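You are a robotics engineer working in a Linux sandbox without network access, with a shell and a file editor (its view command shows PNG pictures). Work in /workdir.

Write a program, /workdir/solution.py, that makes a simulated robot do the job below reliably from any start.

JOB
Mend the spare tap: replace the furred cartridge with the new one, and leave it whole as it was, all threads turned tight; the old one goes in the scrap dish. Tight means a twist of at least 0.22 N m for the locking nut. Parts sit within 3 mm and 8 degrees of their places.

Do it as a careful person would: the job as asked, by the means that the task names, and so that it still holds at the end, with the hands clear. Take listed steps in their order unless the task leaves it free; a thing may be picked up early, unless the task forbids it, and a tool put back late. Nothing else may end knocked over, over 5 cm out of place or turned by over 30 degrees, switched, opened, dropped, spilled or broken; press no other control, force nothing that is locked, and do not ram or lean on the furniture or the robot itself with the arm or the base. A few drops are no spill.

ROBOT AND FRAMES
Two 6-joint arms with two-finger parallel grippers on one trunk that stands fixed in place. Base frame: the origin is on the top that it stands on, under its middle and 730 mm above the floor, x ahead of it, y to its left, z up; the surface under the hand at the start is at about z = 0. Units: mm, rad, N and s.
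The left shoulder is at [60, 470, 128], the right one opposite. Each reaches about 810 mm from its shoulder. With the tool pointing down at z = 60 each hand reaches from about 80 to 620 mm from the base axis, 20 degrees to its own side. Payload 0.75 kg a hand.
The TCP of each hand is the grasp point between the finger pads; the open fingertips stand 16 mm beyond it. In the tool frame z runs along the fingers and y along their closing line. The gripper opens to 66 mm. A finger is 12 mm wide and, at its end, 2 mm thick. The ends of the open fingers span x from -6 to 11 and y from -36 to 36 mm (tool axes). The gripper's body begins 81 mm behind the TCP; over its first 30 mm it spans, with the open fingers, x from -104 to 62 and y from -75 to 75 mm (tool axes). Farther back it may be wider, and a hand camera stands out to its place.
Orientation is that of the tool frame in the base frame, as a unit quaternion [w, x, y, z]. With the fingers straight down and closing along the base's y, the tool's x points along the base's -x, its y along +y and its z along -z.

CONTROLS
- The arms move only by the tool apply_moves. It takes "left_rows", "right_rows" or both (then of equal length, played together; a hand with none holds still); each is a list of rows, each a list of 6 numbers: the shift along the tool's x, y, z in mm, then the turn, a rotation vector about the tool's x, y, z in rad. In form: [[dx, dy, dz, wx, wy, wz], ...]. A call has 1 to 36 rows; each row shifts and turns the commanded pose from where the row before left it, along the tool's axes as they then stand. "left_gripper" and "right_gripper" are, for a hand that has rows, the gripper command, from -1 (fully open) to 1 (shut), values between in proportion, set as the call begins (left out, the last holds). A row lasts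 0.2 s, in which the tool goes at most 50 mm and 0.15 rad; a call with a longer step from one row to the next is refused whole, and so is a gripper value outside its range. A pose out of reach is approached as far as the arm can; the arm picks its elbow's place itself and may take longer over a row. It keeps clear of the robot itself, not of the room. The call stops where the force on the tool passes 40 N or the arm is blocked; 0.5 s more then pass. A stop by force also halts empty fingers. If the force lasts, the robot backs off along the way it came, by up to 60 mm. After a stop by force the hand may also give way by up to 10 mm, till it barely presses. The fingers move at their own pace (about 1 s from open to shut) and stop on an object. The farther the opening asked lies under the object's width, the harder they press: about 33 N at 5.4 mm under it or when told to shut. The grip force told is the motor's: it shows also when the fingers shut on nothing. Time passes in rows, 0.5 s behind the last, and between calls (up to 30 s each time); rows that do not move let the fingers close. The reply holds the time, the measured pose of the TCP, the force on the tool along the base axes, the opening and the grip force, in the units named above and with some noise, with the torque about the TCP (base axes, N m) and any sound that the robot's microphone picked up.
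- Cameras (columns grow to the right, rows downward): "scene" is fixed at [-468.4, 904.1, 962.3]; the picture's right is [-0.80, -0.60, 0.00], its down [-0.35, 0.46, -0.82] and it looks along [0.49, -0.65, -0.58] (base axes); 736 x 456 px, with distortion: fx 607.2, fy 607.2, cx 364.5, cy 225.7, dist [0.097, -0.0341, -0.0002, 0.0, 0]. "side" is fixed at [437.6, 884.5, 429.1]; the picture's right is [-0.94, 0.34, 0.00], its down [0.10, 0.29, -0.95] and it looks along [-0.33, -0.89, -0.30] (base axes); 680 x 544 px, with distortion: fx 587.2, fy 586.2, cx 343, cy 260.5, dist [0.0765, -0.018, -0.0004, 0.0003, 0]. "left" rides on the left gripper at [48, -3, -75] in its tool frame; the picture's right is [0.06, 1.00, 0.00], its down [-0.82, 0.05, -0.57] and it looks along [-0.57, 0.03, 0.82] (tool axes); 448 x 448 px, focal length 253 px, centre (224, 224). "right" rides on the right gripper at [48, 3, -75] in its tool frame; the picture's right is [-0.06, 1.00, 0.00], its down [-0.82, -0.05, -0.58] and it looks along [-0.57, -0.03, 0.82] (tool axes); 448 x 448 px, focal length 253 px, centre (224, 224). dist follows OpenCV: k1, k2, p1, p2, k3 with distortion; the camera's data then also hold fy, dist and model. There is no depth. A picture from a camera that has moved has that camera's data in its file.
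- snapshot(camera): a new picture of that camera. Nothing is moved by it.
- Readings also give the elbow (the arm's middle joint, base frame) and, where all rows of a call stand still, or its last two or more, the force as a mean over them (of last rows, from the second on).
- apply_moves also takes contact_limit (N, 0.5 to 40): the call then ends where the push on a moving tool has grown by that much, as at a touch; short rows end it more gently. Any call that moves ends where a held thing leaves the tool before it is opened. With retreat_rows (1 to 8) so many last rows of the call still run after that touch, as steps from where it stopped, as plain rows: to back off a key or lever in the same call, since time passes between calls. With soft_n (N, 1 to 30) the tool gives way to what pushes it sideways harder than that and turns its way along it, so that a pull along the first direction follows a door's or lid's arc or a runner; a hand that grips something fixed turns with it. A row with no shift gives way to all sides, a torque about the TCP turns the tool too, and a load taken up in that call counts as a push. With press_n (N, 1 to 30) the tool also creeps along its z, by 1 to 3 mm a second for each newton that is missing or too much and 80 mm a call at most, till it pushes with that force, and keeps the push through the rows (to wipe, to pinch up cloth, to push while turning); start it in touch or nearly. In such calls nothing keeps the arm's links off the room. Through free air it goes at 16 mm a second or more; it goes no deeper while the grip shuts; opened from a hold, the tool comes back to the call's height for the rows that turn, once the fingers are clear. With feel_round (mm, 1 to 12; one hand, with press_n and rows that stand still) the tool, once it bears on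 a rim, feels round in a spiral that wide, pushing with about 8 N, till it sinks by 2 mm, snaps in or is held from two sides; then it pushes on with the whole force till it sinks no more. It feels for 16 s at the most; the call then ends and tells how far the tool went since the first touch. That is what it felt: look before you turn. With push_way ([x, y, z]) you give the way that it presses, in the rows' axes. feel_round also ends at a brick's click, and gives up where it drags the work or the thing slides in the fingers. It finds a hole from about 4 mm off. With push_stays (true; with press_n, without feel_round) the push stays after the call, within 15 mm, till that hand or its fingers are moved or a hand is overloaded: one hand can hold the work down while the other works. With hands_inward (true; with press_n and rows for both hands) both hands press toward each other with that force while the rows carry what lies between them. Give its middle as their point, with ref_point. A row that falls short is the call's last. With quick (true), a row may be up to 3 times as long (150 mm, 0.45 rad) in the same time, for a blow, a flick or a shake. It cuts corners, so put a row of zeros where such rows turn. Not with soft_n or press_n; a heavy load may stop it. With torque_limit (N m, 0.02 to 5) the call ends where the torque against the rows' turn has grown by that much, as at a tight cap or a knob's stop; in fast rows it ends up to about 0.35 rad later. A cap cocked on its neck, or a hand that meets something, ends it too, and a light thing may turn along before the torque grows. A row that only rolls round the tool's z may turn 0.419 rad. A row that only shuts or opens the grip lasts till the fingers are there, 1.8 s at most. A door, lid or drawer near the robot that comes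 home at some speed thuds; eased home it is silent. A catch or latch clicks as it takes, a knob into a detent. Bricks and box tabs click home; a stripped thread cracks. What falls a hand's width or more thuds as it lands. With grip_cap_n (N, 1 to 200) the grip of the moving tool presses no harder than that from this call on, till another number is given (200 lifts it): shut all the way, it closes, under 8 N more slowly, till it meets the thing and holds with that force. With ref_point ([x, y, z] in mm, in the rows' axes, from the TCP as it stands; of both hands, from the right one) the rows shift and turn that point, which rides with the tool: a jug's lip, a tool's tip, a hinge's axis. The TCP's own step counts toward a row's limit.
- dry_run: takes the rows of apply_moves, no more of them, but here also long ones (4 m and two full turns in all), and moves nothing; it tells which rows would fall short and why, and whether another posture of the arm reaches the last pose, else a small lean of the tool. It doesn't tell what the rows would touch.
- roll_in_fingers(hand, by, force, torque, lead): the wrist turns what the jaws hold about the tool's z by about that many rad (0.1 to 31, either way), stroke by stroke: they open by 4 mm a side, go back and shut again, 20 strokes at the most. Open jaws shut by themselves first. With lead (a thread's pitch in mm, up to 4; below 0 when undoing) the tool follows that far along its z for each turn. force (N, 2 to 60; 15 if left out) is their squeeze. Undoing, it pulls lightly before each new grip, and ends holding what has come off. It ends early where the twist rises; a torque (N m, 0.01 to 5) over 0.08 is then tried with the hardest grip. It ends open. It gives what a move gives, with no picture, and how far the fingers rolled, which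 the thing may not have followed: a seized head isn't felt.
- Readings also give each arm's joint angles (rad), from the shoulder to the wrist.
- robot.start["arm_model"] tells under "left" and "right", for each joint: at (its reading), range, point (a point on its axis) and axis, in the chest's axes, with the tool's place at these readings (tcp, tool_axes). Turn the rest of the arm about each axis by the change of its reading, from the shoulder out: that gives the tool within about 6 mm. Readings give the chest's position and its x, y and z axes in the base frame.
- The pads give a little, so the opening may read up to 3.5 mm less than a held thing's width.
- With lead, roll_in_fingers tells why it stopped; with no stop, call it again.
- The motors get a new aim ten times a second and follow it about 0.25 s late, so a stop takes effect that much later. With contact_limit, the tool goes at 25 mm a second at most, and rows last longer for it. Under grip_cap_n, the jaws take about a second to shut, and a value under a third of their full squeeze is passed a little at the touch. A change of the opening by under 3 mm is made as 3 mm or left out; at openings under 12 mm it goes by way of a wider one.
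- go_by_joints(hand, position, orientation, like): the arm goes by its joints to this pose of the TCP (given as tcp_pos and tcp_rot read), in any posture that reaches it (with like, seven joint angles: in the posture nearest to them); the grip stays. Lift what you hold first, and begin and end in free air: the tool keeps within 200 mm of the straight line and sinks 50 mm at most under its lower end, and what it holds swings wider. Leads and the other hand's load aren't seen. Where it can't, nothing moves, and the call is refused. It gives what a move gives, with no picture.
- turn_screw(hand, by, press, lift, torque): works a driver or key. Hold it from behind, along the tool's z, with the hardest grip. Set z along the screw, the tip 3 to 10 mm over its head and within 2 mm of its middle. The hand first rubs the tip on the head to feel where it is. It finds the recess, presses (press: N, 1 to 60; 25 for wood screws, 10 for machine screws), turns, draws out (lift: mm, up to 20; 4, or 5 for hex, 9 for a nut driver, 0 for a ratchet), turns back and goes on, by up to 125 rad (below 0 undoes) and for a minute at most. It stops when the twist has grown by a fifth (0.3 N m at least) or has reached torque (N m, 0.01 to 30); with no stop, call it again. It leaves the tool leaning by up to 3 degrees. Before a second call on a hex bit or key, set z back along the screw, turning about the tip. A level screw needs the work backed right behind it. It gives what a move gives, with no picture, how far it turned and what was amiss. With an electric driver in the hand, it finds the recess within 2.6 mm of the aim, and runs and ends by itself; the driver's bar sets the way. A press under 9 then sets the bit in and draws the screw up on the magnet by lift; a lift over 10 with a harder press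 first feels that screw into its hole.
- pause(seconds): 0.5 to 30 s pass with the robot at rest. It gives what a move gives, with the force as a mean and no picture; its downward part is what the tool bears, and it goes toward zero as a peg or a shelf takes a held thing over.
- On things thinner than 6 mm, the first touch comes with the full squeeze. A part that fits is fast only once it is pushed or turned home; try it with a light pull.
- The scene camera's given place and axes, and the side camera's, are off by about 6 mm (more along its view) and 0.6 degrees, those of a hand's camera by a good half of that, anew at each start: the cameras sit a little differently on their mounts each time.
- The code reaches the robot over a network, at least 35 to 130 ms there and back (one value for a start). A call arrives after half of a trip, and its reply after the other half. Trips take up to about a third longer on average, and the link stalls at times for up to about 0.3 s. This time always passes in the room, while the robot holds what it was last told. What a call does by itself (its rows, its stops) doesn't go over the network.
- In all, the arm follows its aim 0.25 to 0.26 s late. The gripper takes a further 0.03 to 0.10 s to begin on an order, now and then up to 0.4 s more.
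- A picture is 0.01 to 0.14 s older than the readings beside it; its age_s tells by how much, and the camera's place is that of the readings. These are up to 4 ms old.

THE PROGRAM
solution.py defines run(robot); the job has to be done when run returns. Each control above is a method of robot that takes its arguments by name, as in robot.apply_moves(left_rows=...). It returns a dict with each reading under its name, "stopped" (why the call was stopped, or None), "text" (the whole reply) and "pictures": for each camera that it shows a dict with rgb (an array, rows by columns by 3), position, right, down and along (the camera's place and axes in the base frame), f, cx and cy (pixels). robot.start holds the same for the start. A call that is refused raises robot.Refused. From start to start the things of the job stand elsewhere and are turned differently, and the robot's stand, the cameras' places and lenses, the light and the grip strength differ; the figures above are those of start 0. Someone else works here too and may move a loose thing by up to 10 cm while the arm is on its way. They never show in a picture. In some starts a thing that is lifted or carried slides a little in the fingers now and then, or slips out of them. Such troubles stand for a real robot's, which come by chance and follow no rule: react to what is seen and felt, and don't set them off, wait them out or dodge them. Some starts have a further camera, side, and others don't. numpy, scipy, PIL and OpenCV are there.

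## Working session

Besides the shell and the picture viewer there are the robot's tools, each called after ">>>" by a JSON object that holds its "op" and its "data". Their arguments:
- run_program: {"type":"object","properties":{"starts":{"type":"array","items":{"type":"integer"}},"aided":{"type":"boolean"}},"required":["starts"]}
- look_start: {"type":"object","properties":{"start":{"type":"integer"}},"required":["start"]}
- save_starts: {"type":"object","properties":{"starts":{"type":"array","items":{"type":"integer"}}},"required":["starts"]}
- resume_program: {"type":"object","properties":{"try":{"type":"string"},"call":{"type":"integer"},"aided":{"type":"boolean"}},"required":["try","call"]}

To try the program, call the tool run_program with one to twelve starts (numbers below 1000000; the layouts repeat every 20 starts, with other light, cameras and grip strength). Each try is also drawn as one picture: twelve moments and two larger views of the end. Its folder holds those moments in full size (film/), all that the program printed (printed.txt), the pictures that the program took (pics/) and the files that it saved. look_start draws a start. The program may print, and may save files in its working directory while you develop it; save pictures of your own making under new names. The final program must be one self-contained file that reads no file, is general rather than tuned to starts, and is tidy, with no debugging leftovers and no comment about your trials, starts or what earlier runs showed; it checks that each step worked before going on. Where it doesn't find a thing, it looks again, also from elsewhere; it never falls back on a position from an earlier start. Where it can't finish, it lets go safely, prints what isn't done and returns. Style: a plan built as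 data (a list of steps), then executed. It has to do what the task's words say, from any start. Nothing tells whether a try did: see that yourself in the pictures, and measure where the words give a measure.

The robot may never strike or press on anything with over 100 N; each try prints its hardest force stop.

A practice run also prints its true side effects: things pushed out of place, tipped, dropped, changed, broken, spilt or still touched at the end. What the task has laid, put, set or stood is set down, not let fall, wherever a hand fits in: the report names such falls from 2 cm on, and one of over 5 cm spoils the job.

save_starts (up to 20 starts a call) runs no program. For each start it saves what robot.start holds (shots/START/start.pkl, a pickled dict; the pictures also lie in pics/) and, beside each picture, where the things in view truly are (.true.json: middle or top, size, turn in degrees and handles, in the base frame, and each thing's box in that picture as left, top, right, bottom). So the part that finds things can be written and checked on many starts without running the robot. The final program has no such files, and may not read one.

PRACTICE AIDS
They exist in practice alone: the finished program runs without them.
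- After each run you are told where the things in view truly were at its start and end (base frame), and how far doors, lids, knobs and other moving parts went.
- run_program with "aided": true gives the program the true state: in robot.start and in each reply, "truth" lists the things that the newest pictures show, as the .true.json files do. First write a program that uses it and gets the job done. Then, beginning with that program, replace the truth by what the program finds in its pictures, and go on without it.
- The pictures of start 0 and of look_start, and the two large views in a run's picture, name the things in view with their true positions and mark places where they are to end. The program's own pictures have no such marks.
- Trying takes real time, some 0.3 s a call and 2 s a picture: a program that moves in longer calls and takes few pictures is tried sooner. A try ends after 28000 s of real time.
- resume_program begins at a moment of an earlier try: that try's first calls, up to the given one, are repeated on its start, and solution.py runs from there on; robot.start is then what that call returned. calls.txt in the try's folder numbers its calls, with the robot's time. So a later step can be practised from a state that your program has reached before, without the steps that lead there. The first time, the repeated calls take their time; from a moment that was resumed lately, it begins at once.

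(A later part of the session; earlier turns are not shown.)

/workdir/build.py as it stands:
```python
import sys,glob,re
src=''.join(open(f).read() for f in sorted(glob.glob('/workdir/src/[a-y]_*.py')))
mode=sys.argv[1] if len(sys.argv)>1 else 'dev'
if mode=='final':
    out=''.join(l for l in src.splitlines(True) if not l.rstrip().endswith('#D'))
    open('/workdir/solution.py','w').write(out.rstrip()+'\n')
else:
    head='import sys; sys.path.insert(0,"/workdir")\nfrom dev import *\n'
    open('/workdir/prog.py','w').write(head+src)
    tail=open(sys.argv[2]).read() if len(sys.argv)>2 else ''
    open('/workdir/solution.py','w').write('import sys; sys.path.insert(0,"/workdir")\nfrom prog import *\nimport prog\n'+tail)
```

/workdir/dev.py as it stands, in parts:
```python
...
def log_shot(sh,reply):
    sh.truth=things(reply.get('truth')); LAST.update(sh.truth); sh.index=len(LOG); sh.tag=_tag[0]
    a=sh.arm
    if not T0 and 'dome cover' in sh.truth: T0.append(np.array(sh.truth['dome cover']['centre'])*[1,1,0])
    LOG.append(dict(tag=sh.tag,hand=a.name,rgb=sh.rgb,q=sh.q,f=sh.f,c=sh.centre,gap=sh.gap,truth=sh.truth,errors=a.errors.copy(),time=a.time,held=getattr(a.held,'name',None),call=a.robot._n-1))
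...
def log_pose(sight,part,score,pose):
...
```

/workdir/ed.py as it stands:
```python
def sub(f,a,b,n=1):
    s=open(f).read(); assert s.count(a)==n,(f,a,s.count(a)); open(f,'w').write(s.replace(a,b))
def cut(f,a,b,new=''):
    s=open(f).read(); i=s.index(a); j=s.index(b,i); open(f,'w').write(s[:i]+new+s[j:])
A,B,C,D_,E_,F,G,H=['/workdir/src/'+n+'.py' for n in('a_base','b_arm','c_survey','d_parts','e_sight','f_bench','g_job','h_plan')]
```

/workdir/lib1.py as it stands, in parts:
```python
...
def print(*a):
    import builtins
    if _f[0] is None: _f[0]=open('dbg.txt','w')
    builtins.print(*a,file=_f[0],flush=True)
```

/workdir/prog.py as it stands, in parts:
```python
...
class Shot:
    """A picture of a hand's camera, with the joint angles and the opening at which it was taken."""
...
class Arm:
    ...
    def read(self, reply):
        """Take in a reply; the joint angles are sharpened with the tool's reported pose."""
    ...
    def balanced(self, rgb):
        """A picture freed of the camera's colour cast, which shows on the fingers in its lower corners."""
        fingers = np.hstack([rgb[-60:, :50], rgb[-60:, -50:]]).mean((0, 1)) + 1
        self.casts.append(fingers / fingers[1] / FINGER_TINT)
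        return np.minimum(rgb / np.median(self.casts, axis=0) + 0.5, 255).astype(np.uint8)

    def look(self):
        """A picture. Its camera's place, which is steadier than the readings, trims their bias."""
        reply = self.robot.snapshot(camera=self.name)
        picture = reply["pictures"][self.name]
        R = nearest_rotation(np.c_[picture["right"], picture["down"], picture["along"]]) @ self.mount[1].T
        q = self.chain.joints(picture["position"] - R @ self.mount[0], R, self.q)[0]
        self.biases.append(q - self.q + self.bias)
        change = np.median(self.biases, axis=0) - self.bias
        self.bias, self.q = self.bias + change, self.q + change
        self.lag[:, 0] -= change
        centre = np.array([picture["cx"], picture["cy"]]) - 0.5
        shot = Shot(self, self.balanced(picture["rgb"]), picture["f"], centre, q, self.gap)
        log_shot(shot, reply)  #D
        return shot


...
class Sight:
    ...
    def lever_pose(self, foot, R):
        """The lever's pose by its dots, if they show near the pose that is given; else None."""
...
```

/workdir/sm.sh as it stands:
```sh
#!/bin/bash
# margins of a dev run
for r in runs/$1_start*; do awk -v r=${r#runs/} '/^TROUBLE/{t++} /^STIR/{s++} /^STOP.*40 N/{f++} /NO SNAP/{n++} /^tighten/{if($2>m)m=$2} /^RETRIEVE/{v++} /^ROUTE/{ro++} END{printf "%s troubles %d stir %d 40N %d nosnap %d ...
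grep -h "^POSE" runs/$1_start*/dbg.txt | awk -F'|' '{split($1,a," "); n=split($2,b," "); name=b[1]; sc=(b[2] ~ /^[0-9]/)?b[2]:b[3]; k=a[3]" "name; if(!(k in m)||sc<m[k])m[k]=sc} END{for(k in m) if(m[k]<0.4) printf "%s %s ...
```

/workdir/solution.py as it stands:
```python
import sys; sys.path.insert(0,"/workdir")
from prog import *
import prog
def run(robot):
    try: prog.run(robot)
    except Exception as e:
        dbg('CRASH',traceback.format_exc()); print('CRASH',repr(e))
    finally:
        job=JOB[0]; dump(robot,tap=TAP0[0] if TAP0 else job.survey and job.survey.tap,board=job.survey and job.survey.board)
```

```bash
cd /workdir && ./sm.sh 043 && awk '/===== press the dome on/{p=1} p' runs/043_start167/dbg.txt | grep -v "^[lr] t " | cut -c1-190 | head -90
```

```text
043_start157 troubles 0 stir 0 40N 0 nosnap 0 twist 0.47 retrieve 0 routes 8
043_start158 troubles 0 stir 0 40N 0 nosnap 0 twist 0.41 retrieve 0 routes 8
043_start159 troubles 0 stir 0 40N 0 nosnap 0 twist 0.46 retrieve 0 routes 8
043_start160 troubles 0 stir 0 40N 0 nosnap 0 twist 0.43 retrieve 0 routes 8
043_start161 troubles 0 stir 0 40N 0 nosnap 0 twist 0.54 retrieve 0 routes 8
043_start162 troubles 0 stir 0 40N 0 nosnap 0 twist 0.48 retrieve 0 routes 8
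043_start163 troubles 0 stir 0 40N 0 nosnap 0 twist 0.45 retrieve 0 routes 8
043_start164 troubles 0 stir 0 40N 0 nosnap 0 twist 0.50 retrieve 0 routes 8
043_start165 troubles 2 stir 0 40N 0 nosnap 0 twist 0.51 retrieve 0 routes 10
043_start166 troubles 0 stir 0 40N 0 nosnap 0 twist 0.52 retrieve 0 routes 8
043_start167 troubles 2 stir 5 40N 0 nosnap 0 twist 0.49 retrieve 2 routes 10
043_start168 troubles 0 stir 0 40N 0 nosnap 0 twist 0.54 retrieve 0 routes 8
held new 0.30; held nut 0.39; offered dome 0.39; left dome 0.39; held dome 0.18; above nut 0.09; held old 0.28; inspect dome 0.34; above dome 0.05; tap dome 0.36; 
===== press the dome on 231
ease 1.0 1.0
ROUTE dome board -> tap left [-0.  0.] [194.4  40.  119. ] -0.8183830230247017
POSE 45 above dome | dome 0.05 [161.6 223.2  15. ] err [-48.5  43.6   0. ] yaw -0.0 tilt 0.0/0
TROUBLE the dome is not where it was [('bring', 1312), ('pick', 1570), ('sight_part', 1543)] 235
bear 0 at [156.  221.3  87.6] F [ 1.9 -3.  -2.4] gap 64.0
===== press the dome on 240
rectangle (np.float32(0.64538306), array([194.9,  40. ,  -0. ]))
plate [ 0.5 -0.   0. ]
search dome [47, 48] 88123 0.28 [211.4 181.9  35.9] t8 | 0.19 [211.  182.2  32.8] t170 | 0.14 [229.  167.8  45.4] t79
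search dome [49, 50, 51] 3021 0.27 [210.2 179.3  36. ] t0 | 0.16 [209.9 179.9  30.5] t178 | 0.09 [203.9 177.8  27.7] t95
POSE 49 inspect dome | dome 0.52 [210.6 178.3  15. ] err [ 0.5 -1.3  0. ] yaw 0.0 tilt 0.0/0
POSE 50 inspect dome | dome 0.34 [210.1 179.2  15. ] err [ 0.  -0.4  0. ] yaw 0.0 tilt 0.0/0
POSE 51 inspect dome | dome 0.49 [209.6 179.4  15. ] err [-0.5 -0.2  0. ] yaw 0.0 tilt 0.0/0
FOUND dome board [210.6 178.3  15. ] [ 0.  0. 10.] {'name': 'dome cover', 'centre': [209.0, 184.0, 36.0], 'size': [51.0, 51.0, 42.0], 'yaw': -90.0, 'tilt': 0, 'foot_top_z': [15.0, 57.0]}
ease 0 None
any grip 25 1.789903810567666
RETRIEVE dome left tool z [-1.3 -2.2 -9.7] lean on part 15.0 51.0
fetch 0.32 [ 0.   1.6 -3.3]
shut 50.2 p [211.4 180.1  45. ] F [-2.4  1.2  0.4]
POSE 53 held dome | dome 0.39 [156.5 220.1  53. ] err [-0.2 -0.2 -0. ] yaw 4.8 tilt 0.8/1
in hand [-0.4 -0.4 -0.4] [-0.2  0.1 -0. ]
lower 11 [ 0.4 -1.   0.2] [ 2.8 -2.7 -1.6]
lower 6 [ 0.1 -0.4 -0.4] [ 0.6 -2.2 -3.2]
lower 0 [ 0.2 -1.1  1.9] [ 1.1 -2.2  3.4]
POSE 54 left dome | dome 0.51 [157.4 220.9  15. ] err [-0.3  0.6  0. ] yaw 5.0 tilt 0.0/0
ease 1.0 1.0
ROUTE dome board -> tap left [-0.  0.] [194.4  40.  119. ] -0.8183830230247017
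POSE 55 above dome | dome 0.57 [157.8 220.8  15. ] err [0.2 0.5 0. ] yaw 5.0 tilt 0.0/0
shut 50.2 p [157.8 220.8  47.7] F [ 2.6 -6.1  2.9]
follow 39 38 [-0.1  0.6  0.1]
POSE 56 tap for dome | nut 0.55 [194.2  40.1 123. ] err [ 0.1 -0.6  0. ] yaw -178.9 tilt 0.0/0
tap [194.4  40.6  -0.7] [ -0.1  -0.5 123. ]
POSE 57 held dome | dome 0.18 [196.7  40.6 172.9] err [-7.4 -0.   7.9] yaw -4.2 tilt 1.4/61
lower 29 [-1.4  0.8 -1.7] [ 1.8 -5.3  2. ]
lower 24 [1.2 0.9 1.8] [-1.   7.7 -3.3]
lower 18 [2.6 1.1 3.6] [ 4.  -6.   6.6]
lower 12 [3.8 1.3 5.2] [ 4.5 -1.8  4.9]
lower 6 [ 3.7  1.4 11.5] [ 4.4 -1.5 11.7]
short 15.3
STIR 1.2 [3.9 1.7 3.4] [ 6.5 -9.7  9.9]
lower 11 [3.8 2.  5.5] [ 0.6 10.6 -3.6]
lower 6 [ 4.1  1.9 10.7] [ 6.6 -7.7 14.9]
short 14.3
STIR 2.0 [3.4 1.5 4.5] [ 7.  -7.2  7.1]
lower 11 [3.6 1.6 5.4] [ 2.9  5.  -0.3]
lower 6 [ 3.6  1.6 10.9] [1.4 5.8 6.4]
short 14.4
STIR 3.0 [2.8 2.  4.9] [ 0.   9.4 -3. ]
lower 12 [2.7 1.6 5.8] [-0.6 10.3 -3.3]
lower 6 [ 3.4  1.7 10.6] [-0.4  8.3  3.6]
short 14.4
STIR 2.0 [3.1 1.7 4.2] [ 4.8 -2.7  4.7]
lower 11 [3.2 1.6 5.4] [ 4.  -4.2  6. ]
lower 6 [ 3.4  1.7 10.8] [1.5 5.6 6.4]
short 14.3
STIR 1.2 [2.9 2.1 4.4] [ 4.2 -5.   5.9]
lower 11 [3.1 2.  5.4] [ 5.2 -4.7  7.7]
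lower 6 [ 3.3  2.  10.7] [2.3 2.7 5.8]
short 14.2
TROUBLE the dome does not go home [('bring', 1314), ('mount', 1715), ('insert', 1745)] 313
bear 0 at [197.5  42.  166.3] F [  5.2 -12.5   6.1] gap 41.8
shut 41.8 p [197.4  42.1 166.3] F [  5.3 -12.1   5.3]
===== press the dome on 318
rectangle (np.float32(0.63717264), array([194.9,  40. ,  -0. ]))
plate [ 0.7 -0.1  0. ]
search dome [60, 61] 75936 0.21 [315.3  50.2  33.7] t174 | 0.15 [220.   -3.3  41.7] t154 | 0.13 [312.9  47.4  48.8] t4
search dome [62, 63, 64] 3039 0.32 [314.9  47.8  35.6] t180 | 0.23 [313.7  47.8  35.6] t174 | 0.23 [315.1  47.7  42.9] t0
FOUND dome askew [315.   47.7  56.6] [ -0.    0.1 -10. ] {'name': 'dome cover', 'centre': [316.0, 54.0, 36.0], 'size': [51.0, 51.0, 42.0], 'yaw': -72.0, 'tilt': 180, 'foot_top_z': [15.0, 57.
any grip 75 1.8099861839837719
RETRIEVE dome left tool z [ -0.    0.1 -10. ] lean on part 180.0 51.0
fetch 0.28 [ 0.  -0.4 -0.4]
shut 49.8 p [314.5  48.4  52.9] F [-3.   5.4  0.8]
meeting 0.9687322810584388 [270.  21. 340.] [  0. -10.   0.]
POSE 66 offered dome | dome 0.39 [269.4  23.2 343.3] err [-0.2 22.6 29.3] yaw 0.1 tilt 90.0/90
offered [ 0.1 -3.5 -1.5] [0. 0. 0.]
shut 49.8 p [269.1  -9.8 343.3] F [-0.2 -0.8 -0.2]
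POSE 67 held dome | dome 0.42 [303.3   0.3  51.2] err [0.7 0.1 1.2] yaw -162.0 tilt 1.1/1
in hand [-1.   0.4  0.6] [0.3 1.  0. ]
lower 13 [-0.5  0.6  1.3] [ -5.5 -11.1   0.6]
lower 6 [-0.2  1.1  0.8] [3.  5.4 0.6]
lower 0 [-0.1  1.   2.4] [-3.  -5.7  0.4]
POSE 68 left dome | dome 0.62 [304.1   0.3  15. ] err [ 0.5 -0.9  0. ] yaw -162.9 tilt 0.0/0
ease 0.5999982573789248 0.5999982573789248
ROUTE dome board -> tap left [-0.  0.] [194.2  40.1 119. ] -0.7438988254912854
POSE 69 above dome | dome 0.57 [302.7   1.   15. ] err [-0.9 -0.2  0. ] yaw -162.9 tilt 0.0/0
shut 50.0 p [303.    0.7  48.6] F [-0.5 -0.4 -0.9]
follow 52 49 [-0.6  0.3 -0.1]
POSE 70 tap for dome | nut 0.54 [193.7  40.  123. ] err [-0.4 -0.7  0. ] yaw -179.0 tilt 0.0/0
tap [193.6  40.4  -0.8] [  0.1  -0.4 123. ]
```

View /workdir/runs/043_start167/film.png

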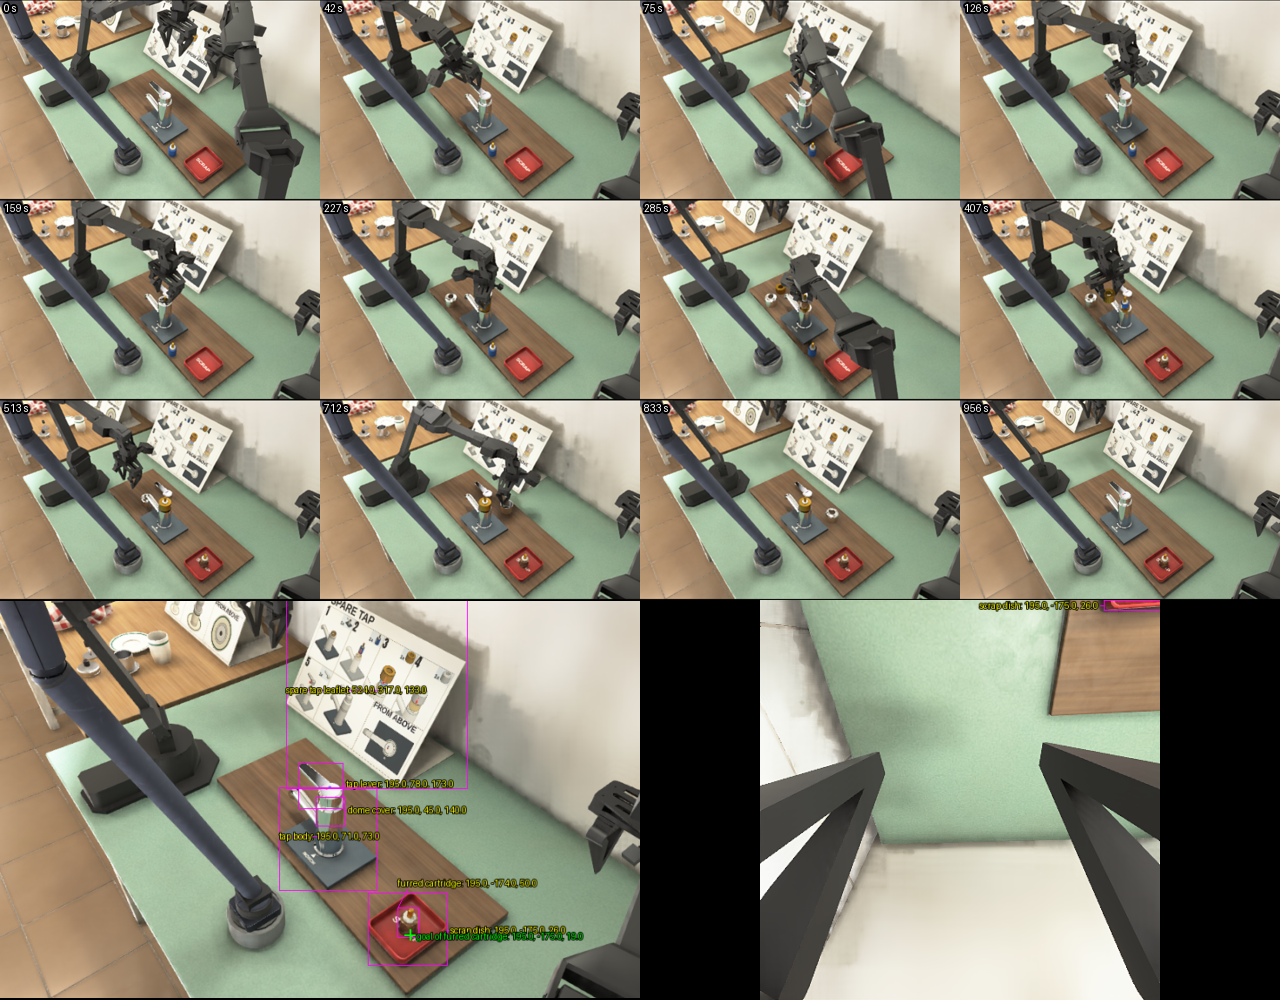

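```bash
cd /workdir && cp -r src old/src_043 && python3 build.py final && awk 'length>120' solution.py | head; grep -nE "dbg|TAG|log_|JOB\b|LAST|NAMES|open\(|pickle|truth|#D" solution.py | head; wc -l solution.py; python3 - <<'EOF'
import ast,re,collections
src=open('/workdir/solution.py').read()
tree=ast.parse(src)
names=collections.Counter(re.findall(r"[A-Za-z_]\w*",src))
defs=[]
for n in ast.walk(tree):
    if isinstance(n,(ast.FunctionDef,ast.ClassDef)): defs.append(n.name)
    elif isinstance(n,(ast.Import,ast.ImportFrom)): defs+= [(a.asname or a.name) for a in n.names]
    elif isinstance(n,ast.Name) and isinstance(n.ctx,ast.Store): defs.append(n.id)
    elif isinstance(n,ast.Attribute) and isinstance(n.ctx,ast.Store): defs.append(n.attr)
print('used once:',sorted({d for d in defs if names[d]<2}))
# locals assigned but never loaded, and unused args
for f in ast.walk(tree):
    if isinstance(f,ast.FunctionDef):
        st={n.id for n in ast.walk(f) if isinstance(n,ast.Name) and isinstance(n.ctx,ast.Store)}|{a.arg for a in f.args.args}
        ld={n.id for n in ast.walk(f) if isinstance(n,ast.Name) and isinstance(n.ctx,ast.Load)}
        u=st-ld-{'_','self'}
        if u: print(f.name,u)
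EOF
```

```text
1802 solution.py
used once: ['__post_init__']
```

```bash
cd /workdir && cat src/d_parts.py src/e_sight.py | grep -v "#D$"
```

```text
# ---------------------------------------------------------------- the parts

@dataclass(eq=False)
class Part:
    """A round part. Its frame has its origin in its foot, and is the tap's frame when it is seated.

    seat: its foot's height on the tap; entry: the foot's height where it begins to fit closely;
    hold: the TCP's height over its foot; grips: the tool's orientations on it, the best first;
    profile: the corners (radius, height) of its section; rings: its edges from above, as `outline` takes them;
    marks: such rings on its surface, each with its colour; pad: the radius and height at which it is pressed.
    It is on the "tap", on the "board", in the "dish", in the "hand", "askew" or "lost".
    """
    name: str
    radius: float
    height: float
    seat: float
    entry: float
    hold: float
    joint: str
    grips: list
    profile: tuple
    rings: list
    marks: list
    pad: tuple = None
    handle: float = 0.0
    ribbed: bool = False
    goal: str = "tap"

    def __post_init__(self):
        self.where, self.foot, self.R = "tap", self.seat * UP, np.eye(3)

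    @property
    def opening(self):
        return min(2 * self.radius + 19, Arm.OPENING)

    @property
    def yaw(self):
        return heading(self.R[:, 0])

    @property
    def middle(self):
        return self.foot + self.R[:, 2] * self.height / 2

    @property
    def sides(self):
        """All yaws (degrees) at which the fingers can close on it."""
        return [side + off for side in (-90, 90) for off in (0, 30, -30)] if self.handle else range(0, 360, 15)

    def catches(self):
        """All ways to take it: the TCP, the tool's orientation, and the width between the fingers."""
        wall = np.mean([z for radius, z in self.profile if radius > self.radius - 0.5]) + 4 * self.R[2, 2]
        for lean in range(-165, 181, 15):
            for grip in grips(self.sides, lean):
                yield wall * UP - 9 * grip[:, 2], grip, 2 * self.radius
            for grip in grips((-90, 90), lean) if self.handle else ():
                yield HANDLE_MIDDLE - 7 * grip[:, 2], grip, HANDLE_WIDTH
                grip = expm([0, pi / 2, 0]) @ grip
                yield HANDLE_MIDDLE - 13 * grip[:, 2], grip, HANDLE_THICKNESS


ALL_ROUND = (0, 120, -120, 60, -60, 180)
ANY_SIDE = (0, 30, -30, 60, -60, 90, -90, 135, -135, 180)
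NECK_RINGS = [(18.5, 131.5, 180), (15.5, 131.0, 180), (25.0, 120.0, 110)]
NEAR_NECK = [(18.5, 131.5, 80), (15.5, 131.0, 60), (25.0, 120.0, 100)]  # what a cartridge over it leaves in view
NECK_TOP = 131.0
HANDLE_MIDDLE, HANDLE_WIDTH, HANDLE_THICKNESS = np.array([0.0, 54.0, 19.7]), 21.0, 7.5
HANDLE_EDGES = HANDLE_MIDDLE + lattice((-0.5, 0.5), span(27, 3), (-0.5, 0.5)) * [HANDLE_WIDTH, 1, HANDLE_THICKNESS]
RIB = lattice((-14.8, -18.0), (-2.3, 2.3), (13.0, 34.0))


def grips(yaws, lean=0):
    return [down(radians(yaw)) @ expm([0, -radians(lean), 0]) for yaw in yaws]


def cartridge(name, colour, **more):
    rib_in_view = grips((30, -30, 15, -15, 0, 40, -40), lean=15) + grips((0, 15, -15, 30, -30, 40, -40))
    profile = ((15, 0), (15, 37), (11, 37.5), (11, 41.5), (4.7, 42), (4.7, 61))
    rings = [(3.75, 62, 180), (4.75, 60.5, 180), (4.6, 42, 90), (10.75, 41.5, 140), (11, 37.5, 100), (14.75, 37, 130),
             (15, 0, 80)]
    marks = [(4.5, 53, 180, "brass"), (12, 20, 70, colour)]
    return Part(name, 15.0, 62.0, 111.0, 131.0, 41.0, "key", rib_in_view, profile, rings, marks, **more)


def make_parts():
    """The parts, in the order in which they come off, and the new cartridge, which has yet to be found."""
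    new = cartridge("new cartridge", "blue", ribbed=True)
    new.where, new.foot = "lost", None
    parts = [Part("lever", 21.0, 24.0, LEVER_SEAT, 173.0, 19.5, "push", grips((-90, 90)),
                  profile=((6.5, 0), (21, 0), (21, 21), (18.4, 24)), rings=[],
                  marks=[(12, 12, 180, "grey")], pad=(13, 24.5), handle=88.0),
             Part("dome", 25.5, 42.0, 119.0, 151.0, 33.0, "push", grips((0, 90, -90, 180, 45, -45, 135, -135)),
                  profile=((23.5, 0), (25.7, 0), (25.7, 34), (24.5, 37.5), (12, 41.7)),
                  rings=[(24.5, 37.5, 180), (12, 41.7, 180), (26.2, 33, 90), (26, 0, 70)],
                  marks=[(15, 21, 180, "grey")], pad=(18, 40)),
             Part("nut", 22.5, 27.0, 123.0, 149.0, 23.5, "thread", grips(ANY_SIDE),
                  profile=((19.5, 0), (22.6, 0), (22.6, 26.5), (11.5, 26.5)),
                  rings=[(22.75, 26.5, 180), (11.5, 26.2, 180), (22.7, 0, 70)], marks=[(19, 13, 180, "brass")]),
             cartridge("old cartridge", "brown", goal="dish"), new]
    return {part.name: part for part in parts}


# ---------------------------------------------------------------- seeing the parts

# Least scores of a part's rings, of those rings half hidden by the fingers, and of its whole contour.
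CLEAR, CLEAR_IN_HAND, FAINT = 0.26, 0.2, 0.12


def is_colour(rgb, colour):
    red, blue = warmth(rgb), warmth(rgb[..., ::-1])
    return {"grey": (abs(red) < 0.2) & (abs(blue) < 0.25), "brass": blue < -0.7, "blue": blue - red > 0.5,
            "brown": red > 0.08}[colour]


def outline(rings, toward):
    """Points and tangents of rings (radius, height, degrees that show on each side of the heading `toward`)."""
    radius, height, angle = np.array([(r, z, a) for r, z, arc in rings for a in span(arc - 1, 18 / np.sqrt(r))]).T
    cos, sin = np.cos(radians(angle) + toward), np.sin(radians(angle) + toward)
    return np.c_[radius * cos, radius * sin, height], np.c_[-sin, cos, 0 * sin]


@cache
def contour(profile, spacing):
    """A round body's edges for an eye on its +x side. A hole, which tells top from bottom, counts threefold.

    Gives points, tangents, two planes for each point, and before how many of them the eye has to be.
    """
    corners = np.array([(0, profile[0][1]), *profile, (0, profile[-1][1])], float)
    sides, rows = unit(np.diff(corners, axis=0)), []
    for (radius, z), top, below, above in zip(corners[1:], corners[2:, 1], sides, sides[1:]):
        weight = 3 if z in corners[[0, -1], 1] and 6 < radius < 13 else 1
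        for angle in np.linspace(0, 2 * pi, int(2 * pi * radius * weight / spacing) + 4, endpoint=False):
            out = rot_z(angle)[:, 0]
            point = radius * out + z * UP
            planes = [(*normal, -normal @ point) for normal in (dz * out - dr * UP for dr, dz in (below, above))]
            rows.append((point, np.cross(UP, out), planes, 1 + (below[0] * above[1] < below[1] * above[0])))
        for height, side in product(np.arange(z + 2, top - 2, spacing), (-1, 1)):
            rows.append(((0.17 * radius, 0.985 * side * radius, height), UP, [(1, 0, 0, -2.5 * radius)] * 2, 1))
    return [np.array(column) for column in zip(*rows)]


class Sight:
    """Measures parts in a picture by laying their outlines on its edges."""

    def __init__(self, shot):
        self.shot, self.camera = shot, shot.camera()
        self.rgb, self.mask = shot.rgb.astype(np.float32), unhidden(shot)
        gy, gx = np.gradient(cv2.GaussianBlur(np.log(self.rgb + 25), (0, 0), 0.9), axis=(0, 1))
        crest = cv2.dilate((gx * gx + gy * gy).sum(-1), np.ones((5, 5), np.uint8))
        # An edge is a vector at twice its normal's angle, of length 1 on the crest of a clear one.
        edges = np.dstack([(gx * gx - gy * gy).sum(-1), (2 * gx * gy).sum(-1)])
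        edges *= (self.mask / (crest + 0.035 ** 2))[..., None]
        self.edges = cache(lambda blur: cv2.GaussianBlur(edges, (0, 0), blur) if blur else edges)

    def covers(self, points):
        return visible(self.shot, points, self.mask) & (norm(points - self.camera.p, axis=-1) < 430)

    def on_edges(self, points, tangents, blur):
        """How well each point lies on an edge; as complex numbers, its pixel and its direction squared."""
        pixels = self.camera.project(points)
        along = ((self.camera.project(points + tangents) - pixels) @ [1, 1j]) ** 2
        along /= np.abs(along) + 1e-3
        edges = sample(self.edges(blur), pixels, cv2.BORDER_CONSTANT)
        return -edges[..., 0] * along.real - edges[..., 1] * along.imag, pixels @ [1, 1j], along

    def match(self, points, tangents, blur=0.0):
        """How well each row of points lies on edges: about 0.1 by chance, over 0.3 on a part."""
        return self.on_edges(points, tangents, blur)[0].mean(-1)

    def match_contour(self, part, feet, axes, blur, spacing):
        """As `match`, for a part in each of these poses. Edges on one side or of one direction count less."""
        points, tangents, planes, needed = contour(part.profile, spacing)
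        R = frames(axes, self.camera.p - feet).swapaxes(1, 2)
        eye = np.c_[np.einsum("nij,nj->ni", R, self.camera.p - feet), np.ones(len(feet))]
        shows = np.sum(eye @ planes.transpose(1, 2, 0) > 0, axis=0) >= needed
        weights = shows / shows.sum(1, keepdims=True)
        scores, pixels, along = self.on_edges(feet[:, None] + points @ R, tangents @ R, blur)
        scores, outward = scores * weights, pixels - np.sum(pixels * weights, 1, keepdims=True)
        lopsided = np.abs(np.sum(scores * along, 1)) + np.abs(np.sum(scores * outward / (np.abs(outward) + 1e-3), 1))
        return scores.sum(1) - lopsided / 2

    def shows_marks(self, part, feet, axes):
        """Whether the colours are right for a part in each of these poses."""
        R, right = frames(axes, self.camera.p - feet).swapaxes(1, 2), True
        for *ring, colour in part.marks:
            pixels = self.camera.project(feet[:, None] + outline([ring], 0)[0][::5] @ R)
            right &= is_colour(sample(self.rgb, pixels), colour).mean(1) > 0.25
        return right

    def settle(self, rings, foot, R, reach, pivot=None, axis=UP):
        """The best fit (score, foot, orientation) of rings near a pose.

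        reach: how far to seek along x, y and z, and how far to tilt about `axis` through `pivot`.
        """
        points, tangents = (rows @ R.T for rows in outline(rings, heading((self.camera.p - foot) @ R)))
        pivot = foot if pivot is None else pivot
        pixel = norm(foot + rings[0][1] * R[:, 2] - self.camera.p) / self.camera.f
        steps = (3 * pixel, 3 * pixel, 5 * pixel, radians(4))
        trials = lattice(*[span(far, step) for far, step in zip(reach, steps)])
        for blur, shrink in ((2.0, 0.5), (1.0, 0.25), (0, 0.12), (0, 0.06), (0, 0)):
            tilts = Rotation.from_rotvec(-trials[:, 3:] * axis).as_matrix()
            scores = self.match(pivot + (foot - pivot + trials[:, None, :3] + points) @ tilts, tangents @ tilts, blur)
            best = trials[np.argmax(scores - 3 * trials[:, 3] ** 2)]
            trials = best + lattice(*[span(2 * (far > 0), 1) * step * shrink for far, step in zip(reach, steps)])
        tilt = expm(best[3] * axis)
        return scores.max(), pivot + tilt @ (foot - pivot + best[:3]), tilt @ R

    def patch(self, points):
        """Mask of the pixels that a convex body covers."""
        mask = np.zeros(self.rgb.shape[:2], np.uint8)
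        corners = cv2.convexHull(np.round(self.camera.project(points) * 16).astype(np.int32))
        return cv2.fillConvexPoly(mask, corners, 1, shift=4) > 0

    def rib_turn(self, foot, R, within=53):
        """How far the new cartridge is turned from R, if its rib faces the camera within so many degrees."""
        def cylinder(radius, low, high):
            return self.patch(foot + outline([(radius, low, 180), (radius, high, 180)], 0)[0] @ R.T)

        wall = cylinder(14.5, 1, 37) & ~cylinder(12, 37, 43) & (self.mask > 0)
        blue = warmth(self.rgb[..., ::-1]) - warmth(self.rgb)
        light = np.log(self.rgb[..., :2].sum(-1) + 6)
        pale, bright = 2 - 4 * blue / max(np.median(blue[wall]), 0.5), 5 * (light - np.median(light[wall])) - 2
        white = (np.clip(pale, -1, 1) + np.clip(bright, -1, 1)) / 2
        turns = heading((foot - self.camera.p) @ R) + radians(span(75, 1))
        ribs = [self.patch(foot + RIB @ (R @ rot_z(turn)).T) & wall for turn in turns]
        scores = gaussian_filter1d([white[rib].sum() for rib in ribs], 2.0, mode="nearest")
        best = scores.argmax()
        clear = scores[best] > max(0.25 * ribs[best].sum(), 30)
        return wrap(turns[best]) if clear and abs(best - 75) < within else None

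    def lever_pose(self, foot, R):
        """The lever's pose by its dots, if they show near the pose that is given; else None."""
        dots = find_dots(self.shot, foot + LEVER_DOTS[0, 2] * R[:, 2], 18, R[:, 2])
        if dots is None:
            return None
        rays = self.camera.ray(dots)
        rays /= -(rays @ R[:, 2])[:, None]
        red, blue = self.camera.p + rays * norm(LEVER_DOTS[1] - LEVER_DOTS[0]) / norm(rays[1] - rays[0])
        R = R @ rot_z(heading((blue - red) @ R))
        return red - R @ LEVER_DOTS[0], R

    def pose(self, part, foot, R, *search):
        """The pose of a part near the one that is given, sought as by `settle`; None if it is not seen."""
        if part.handle:
            pose = self.lever_pose(foot, R)
            return pose
        score, foot, R = self.settle(part.rings, foot, R, *search)
        turn = self.rib_turn(foot, R) if part.ribbed else None
        least = CLEAR_IN_HAND if self.shot.arm.held is part else CLEAR
        return (foot, R @ rot_z(turn or 0)) if score > least else None


class Search:
    """Finds a part, however it lies, in several pictures at once. A pose is its middle and its axis."""

    def __init__(self, part, sights):
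        self.part, self.sights = part, sights

    def vote(self, measure, middles, axes, *options):
        """The sum of a measure over the pictures that cover each pose, and the number of those."""
        total, count = np.zeros(len(middles)), np.zeros(len(middles))
        for sight in self.sights:
            seen = np.flatnonzero(sight.covers(middles))
            count[seen] += 1
            for rows in (seen[first:first + 2000] for first in range(0, len(seen), 2000)):
                feet = middles[rows] - axes[rows] * self.part.height / 2
                total[rows] += measure(sight, self.part, feet, axes[rows], *options)
        return total, count

    def plausible(self, middles, axes):
        right, count = self.vote(Sight.shows_marks, middles, axes)
        return right > count / 2

    def scores(self, middles, axes, blur, spacing):
        total, count = self.vote(Sight.match_contour, middles, axes, blur, spacing)
        return total / (count + 0.5)

    def refine(self, middle, axis):
        moves = lattice(*[(-1, 0, 1)] * 5)
        for blur, step in ((2, 4), (2, 3), (1.3, 2.5), (1.3, 2), (0.8, 1.3), (0.8, 1), (0, 0.6), (0, 0.4)):
            tilts = moves[:, 3:] @ frames(axis, self.sights[0].camera.p - middle).T[:2]
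            middles, axes = middle + step * moves[:, :3], unit(axis + step * tilts / 25)
            scores = self.scores(middles, axes, blur, 4)
            middle, axis = middles[scores.argmax()], axes[scores.argmax()]
        return scores.max(), middle, axis

    def best(self, middles, axes):
        """The pose that fits best, at or close by one of these; None if none is borne out."""
        keep = self.plausible(middles, axes)
        middles, axes = middles[keep], axes[keep]
        scores, fits = self.scores(middles, axes, 2, 7), []
        while len(fits) < 10 and scores.max(initial=0) > 0:
            middle, axis = middles[scores.argmax()], axes[scores.argmax()]
            fits.append(self.refine(middle, axis))
            scores[(norm(middles - middle, axis=1) < 15) & (axes @ axis > 0.6)] = 0
        fits.sort(key=lambda fit: -fit[0])
        return next((fit[1:] for fit in fits if fit[0] > FAINT and self.plausible(fit[1][None], fit[2][None])), None)

    def still_there(self, by_handle):
        """Whether the first picture shows the part, or its handle, where it was."""
        part = self.part
        if by_handle:
            feet = part.foot + lattice(span(3, 1), span(3, 1), [0])
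            return self.sights[0].match(feet[:, None] + HANDLE_EDGES @ part.R.T, part.R[:, 1], 1.0).max() > CLEAR
        score, middle, _ = self.refine(part.middle, part.R[:, 2])
        return score > FAINT / 1.5 and norm((middle - part.middle)[:2]) < 7

    def orientation(self, middle, axis):
        """The part's orientation about this axis, by its handle if it has one; None if that does not show."""
        turns = frames(axis, self.part.R @ [1, 0, 0.1]) @ np.array([rot_z(turn) for turn in radians(range(360))])
        if not self.part.handle:
            return turns[0]
        points = middle + (HANDLE_EDGES - self.part.height / 2 * UP) @ turns.swapaxes(1, 2)
        scores = np.mean([sight.match(points, turns[:, None, :, 1], 1.0) for sight in self.sights], 0)
        return turns[scores.argmax()] if scores.max() > FAINT else None
```

```bash
cd /workdir && grep -n -B2 -A4 "pose = self.lever_pose" src/e_sight.py; python3 - <<'EOF'
import ast
src=open('/workdir/solution.py').read()
for f in ast.walk(ast.parse(src)):
    for attr in ('body','orelse'):
        b=getattr(f,attr,None)
        if isinstance(b,list):
            for a,c in zip(b,b[1:]):
                if isinstance(a,ast.Assign) and isinstance(c,ast.Return) and isinstance(c.value,ast.Name) and getattr(a.targets[0],'id',None)==c.value.id: print(a.lineno)
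EOF
```

```text
142-        """The pose of a part near the one that is given, sought as by `settle`; None if it is not seen."""
143-        if part.handle:
144:            pose = self.lever_pose(foot, R)
145-            log_pose(self, part, 1, pose)  #D
146-            return pose
147-        score, foot, R = self.settle(part.rings, foot, R, *search)
148-        turn = self.rib_turn(foot, R) if part.ribbed else None
424
894
```

```bash
cd /workdir && sed -n 418,428p solution.py; python3 - <<'EOF'
from ed import *
sub(E_, """            pose = self.lever_pose(foot, R)
            log_pose(self, part, 1, pose)  #D
            return pose
""", """            log_pose(self, part, 1, self.lever_pose(foot, R))  #D
            return self.lever_pose(foot, R)
""")
sub(B, """        shot = Shot(self, self.balanced(picture["rgb"]), picture["f"], centre, q, self.gap)
        log_shot(shot, reply)  #D
        return shot
""", """        shot = Shot(self, self.balanced(picture["rgb"]), picture["f"], centre, q, self.gap); log_shot(shot, reply); return shot  #D
        return Shot(self, self.balanced(picture["rgb"]), picture["f"], centre, q, self.gap)
""")
EOF
python3 build.py final && python3 -c "import solution" && awk 'length>120' solution.py | wc -l && cp solution.py old/final_044.py && grep -n "#" solution.py | grep -v -- "# ------" | cut -c1-170
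```

```text
        q = self.chain.joints(picture["position"] - R @ self.mount[0], R, self.q)[0]
        self.biases.append(q - self.q + self.bias)
        change = np.median(self.biases, axis=0) - self.bias
        self.bias, self.q = self.bias + change, self.q + change
        self.lag[:, 0] -= change
        centre = np.array([picture["cx"], picture["cy"]]) - 0.5
        shot = Shot(self, self.balanced(picture["rgb"]), picture["f"], centre, q, self.gap)
        return shot


# ---------------------------------------------------------------- the board and the tap's plate
0
104:ELBOW_LIMIT = -500.0  # least y of an elbow: a wall stands beside the right shoulder
105:BACK_LIMIT, TURN_LIMIT = 30.0, 140.0  # least x of a hand, and of one that turns: the mast stands at x = 0
204:    SAG_RANGE = 0.05  # a joint that lags by more is held up, and must not be pushed ever harder
429:# Boxes as (x0, x1, y0, y1, z0, z1). The tap's frame has its origin on its axis and y along its spout.
436:WOOD, RED = 0.11, 0.55  # least warmth of the board, and of the dish
584:        self.tap, self.board = tap, np.array([-1e4, 0, 0])  # the board stays out of sight till it is found
713:NEAR_NECK = [(18.5, 131.5, 80), (15.5, 131.0, 60), (25.0, 120.0, 100)]  # what a cartridge over it leaves in view
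753:# Least scores of a part's rings, of those rings half hidden by the fingers, and of its whole contour.
798:        # An edge is a vector at twice its normal's angle, of length 1 on the crest of a clear one.
967:# An obstacle is a box and a margin round it, at a place.
972:LEAFLET = [((160 + z / 1.8, 400, -80, 600, 0, z + 45), 0) for z in range(0, 230, 45)]  # it leans back behind the board
973:# The way from a fallen part: how far back along the tool, and how far up from there.
976:FROM_ABOVE = -np.cos(radians(40))  # a hand that leans less than this on a part can stand it up by itself
1210:# Places at which the tap is sought, each with the camera's heading (degrees).
1212:# Calibration views: back and to the left of the tap, height, the wrist's roll, its two leans (degrees).
1215:WIDE_VIEWS = [(x, y, BOARD_TOP) for x in (40, -130) for y in (-90, 90, -260, 260)]  # in the board's frame
1216:EMPTY = 2.5  # fingers that shut to less than this hold nothing
1219:# Two readings have to pass these twists. They include the wrist's friction, so both lie well over 0.22 N m.
1228:    # -- the steps
1318:    # -- moving about
1359:    # -- looking
1489:        leeway = 3.5 if self.survey.follow(shot) else np.inf  # a top that lies farther off the plate's axis is cocked
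1524:    # -- taking and leaving a part
1598:    # -- a part that has fallen
1644:    # -- at the tap
1787:        except (Trouble, ValueError, cv2.error) as trouble:  # the latter come from fits to a blank picture
```

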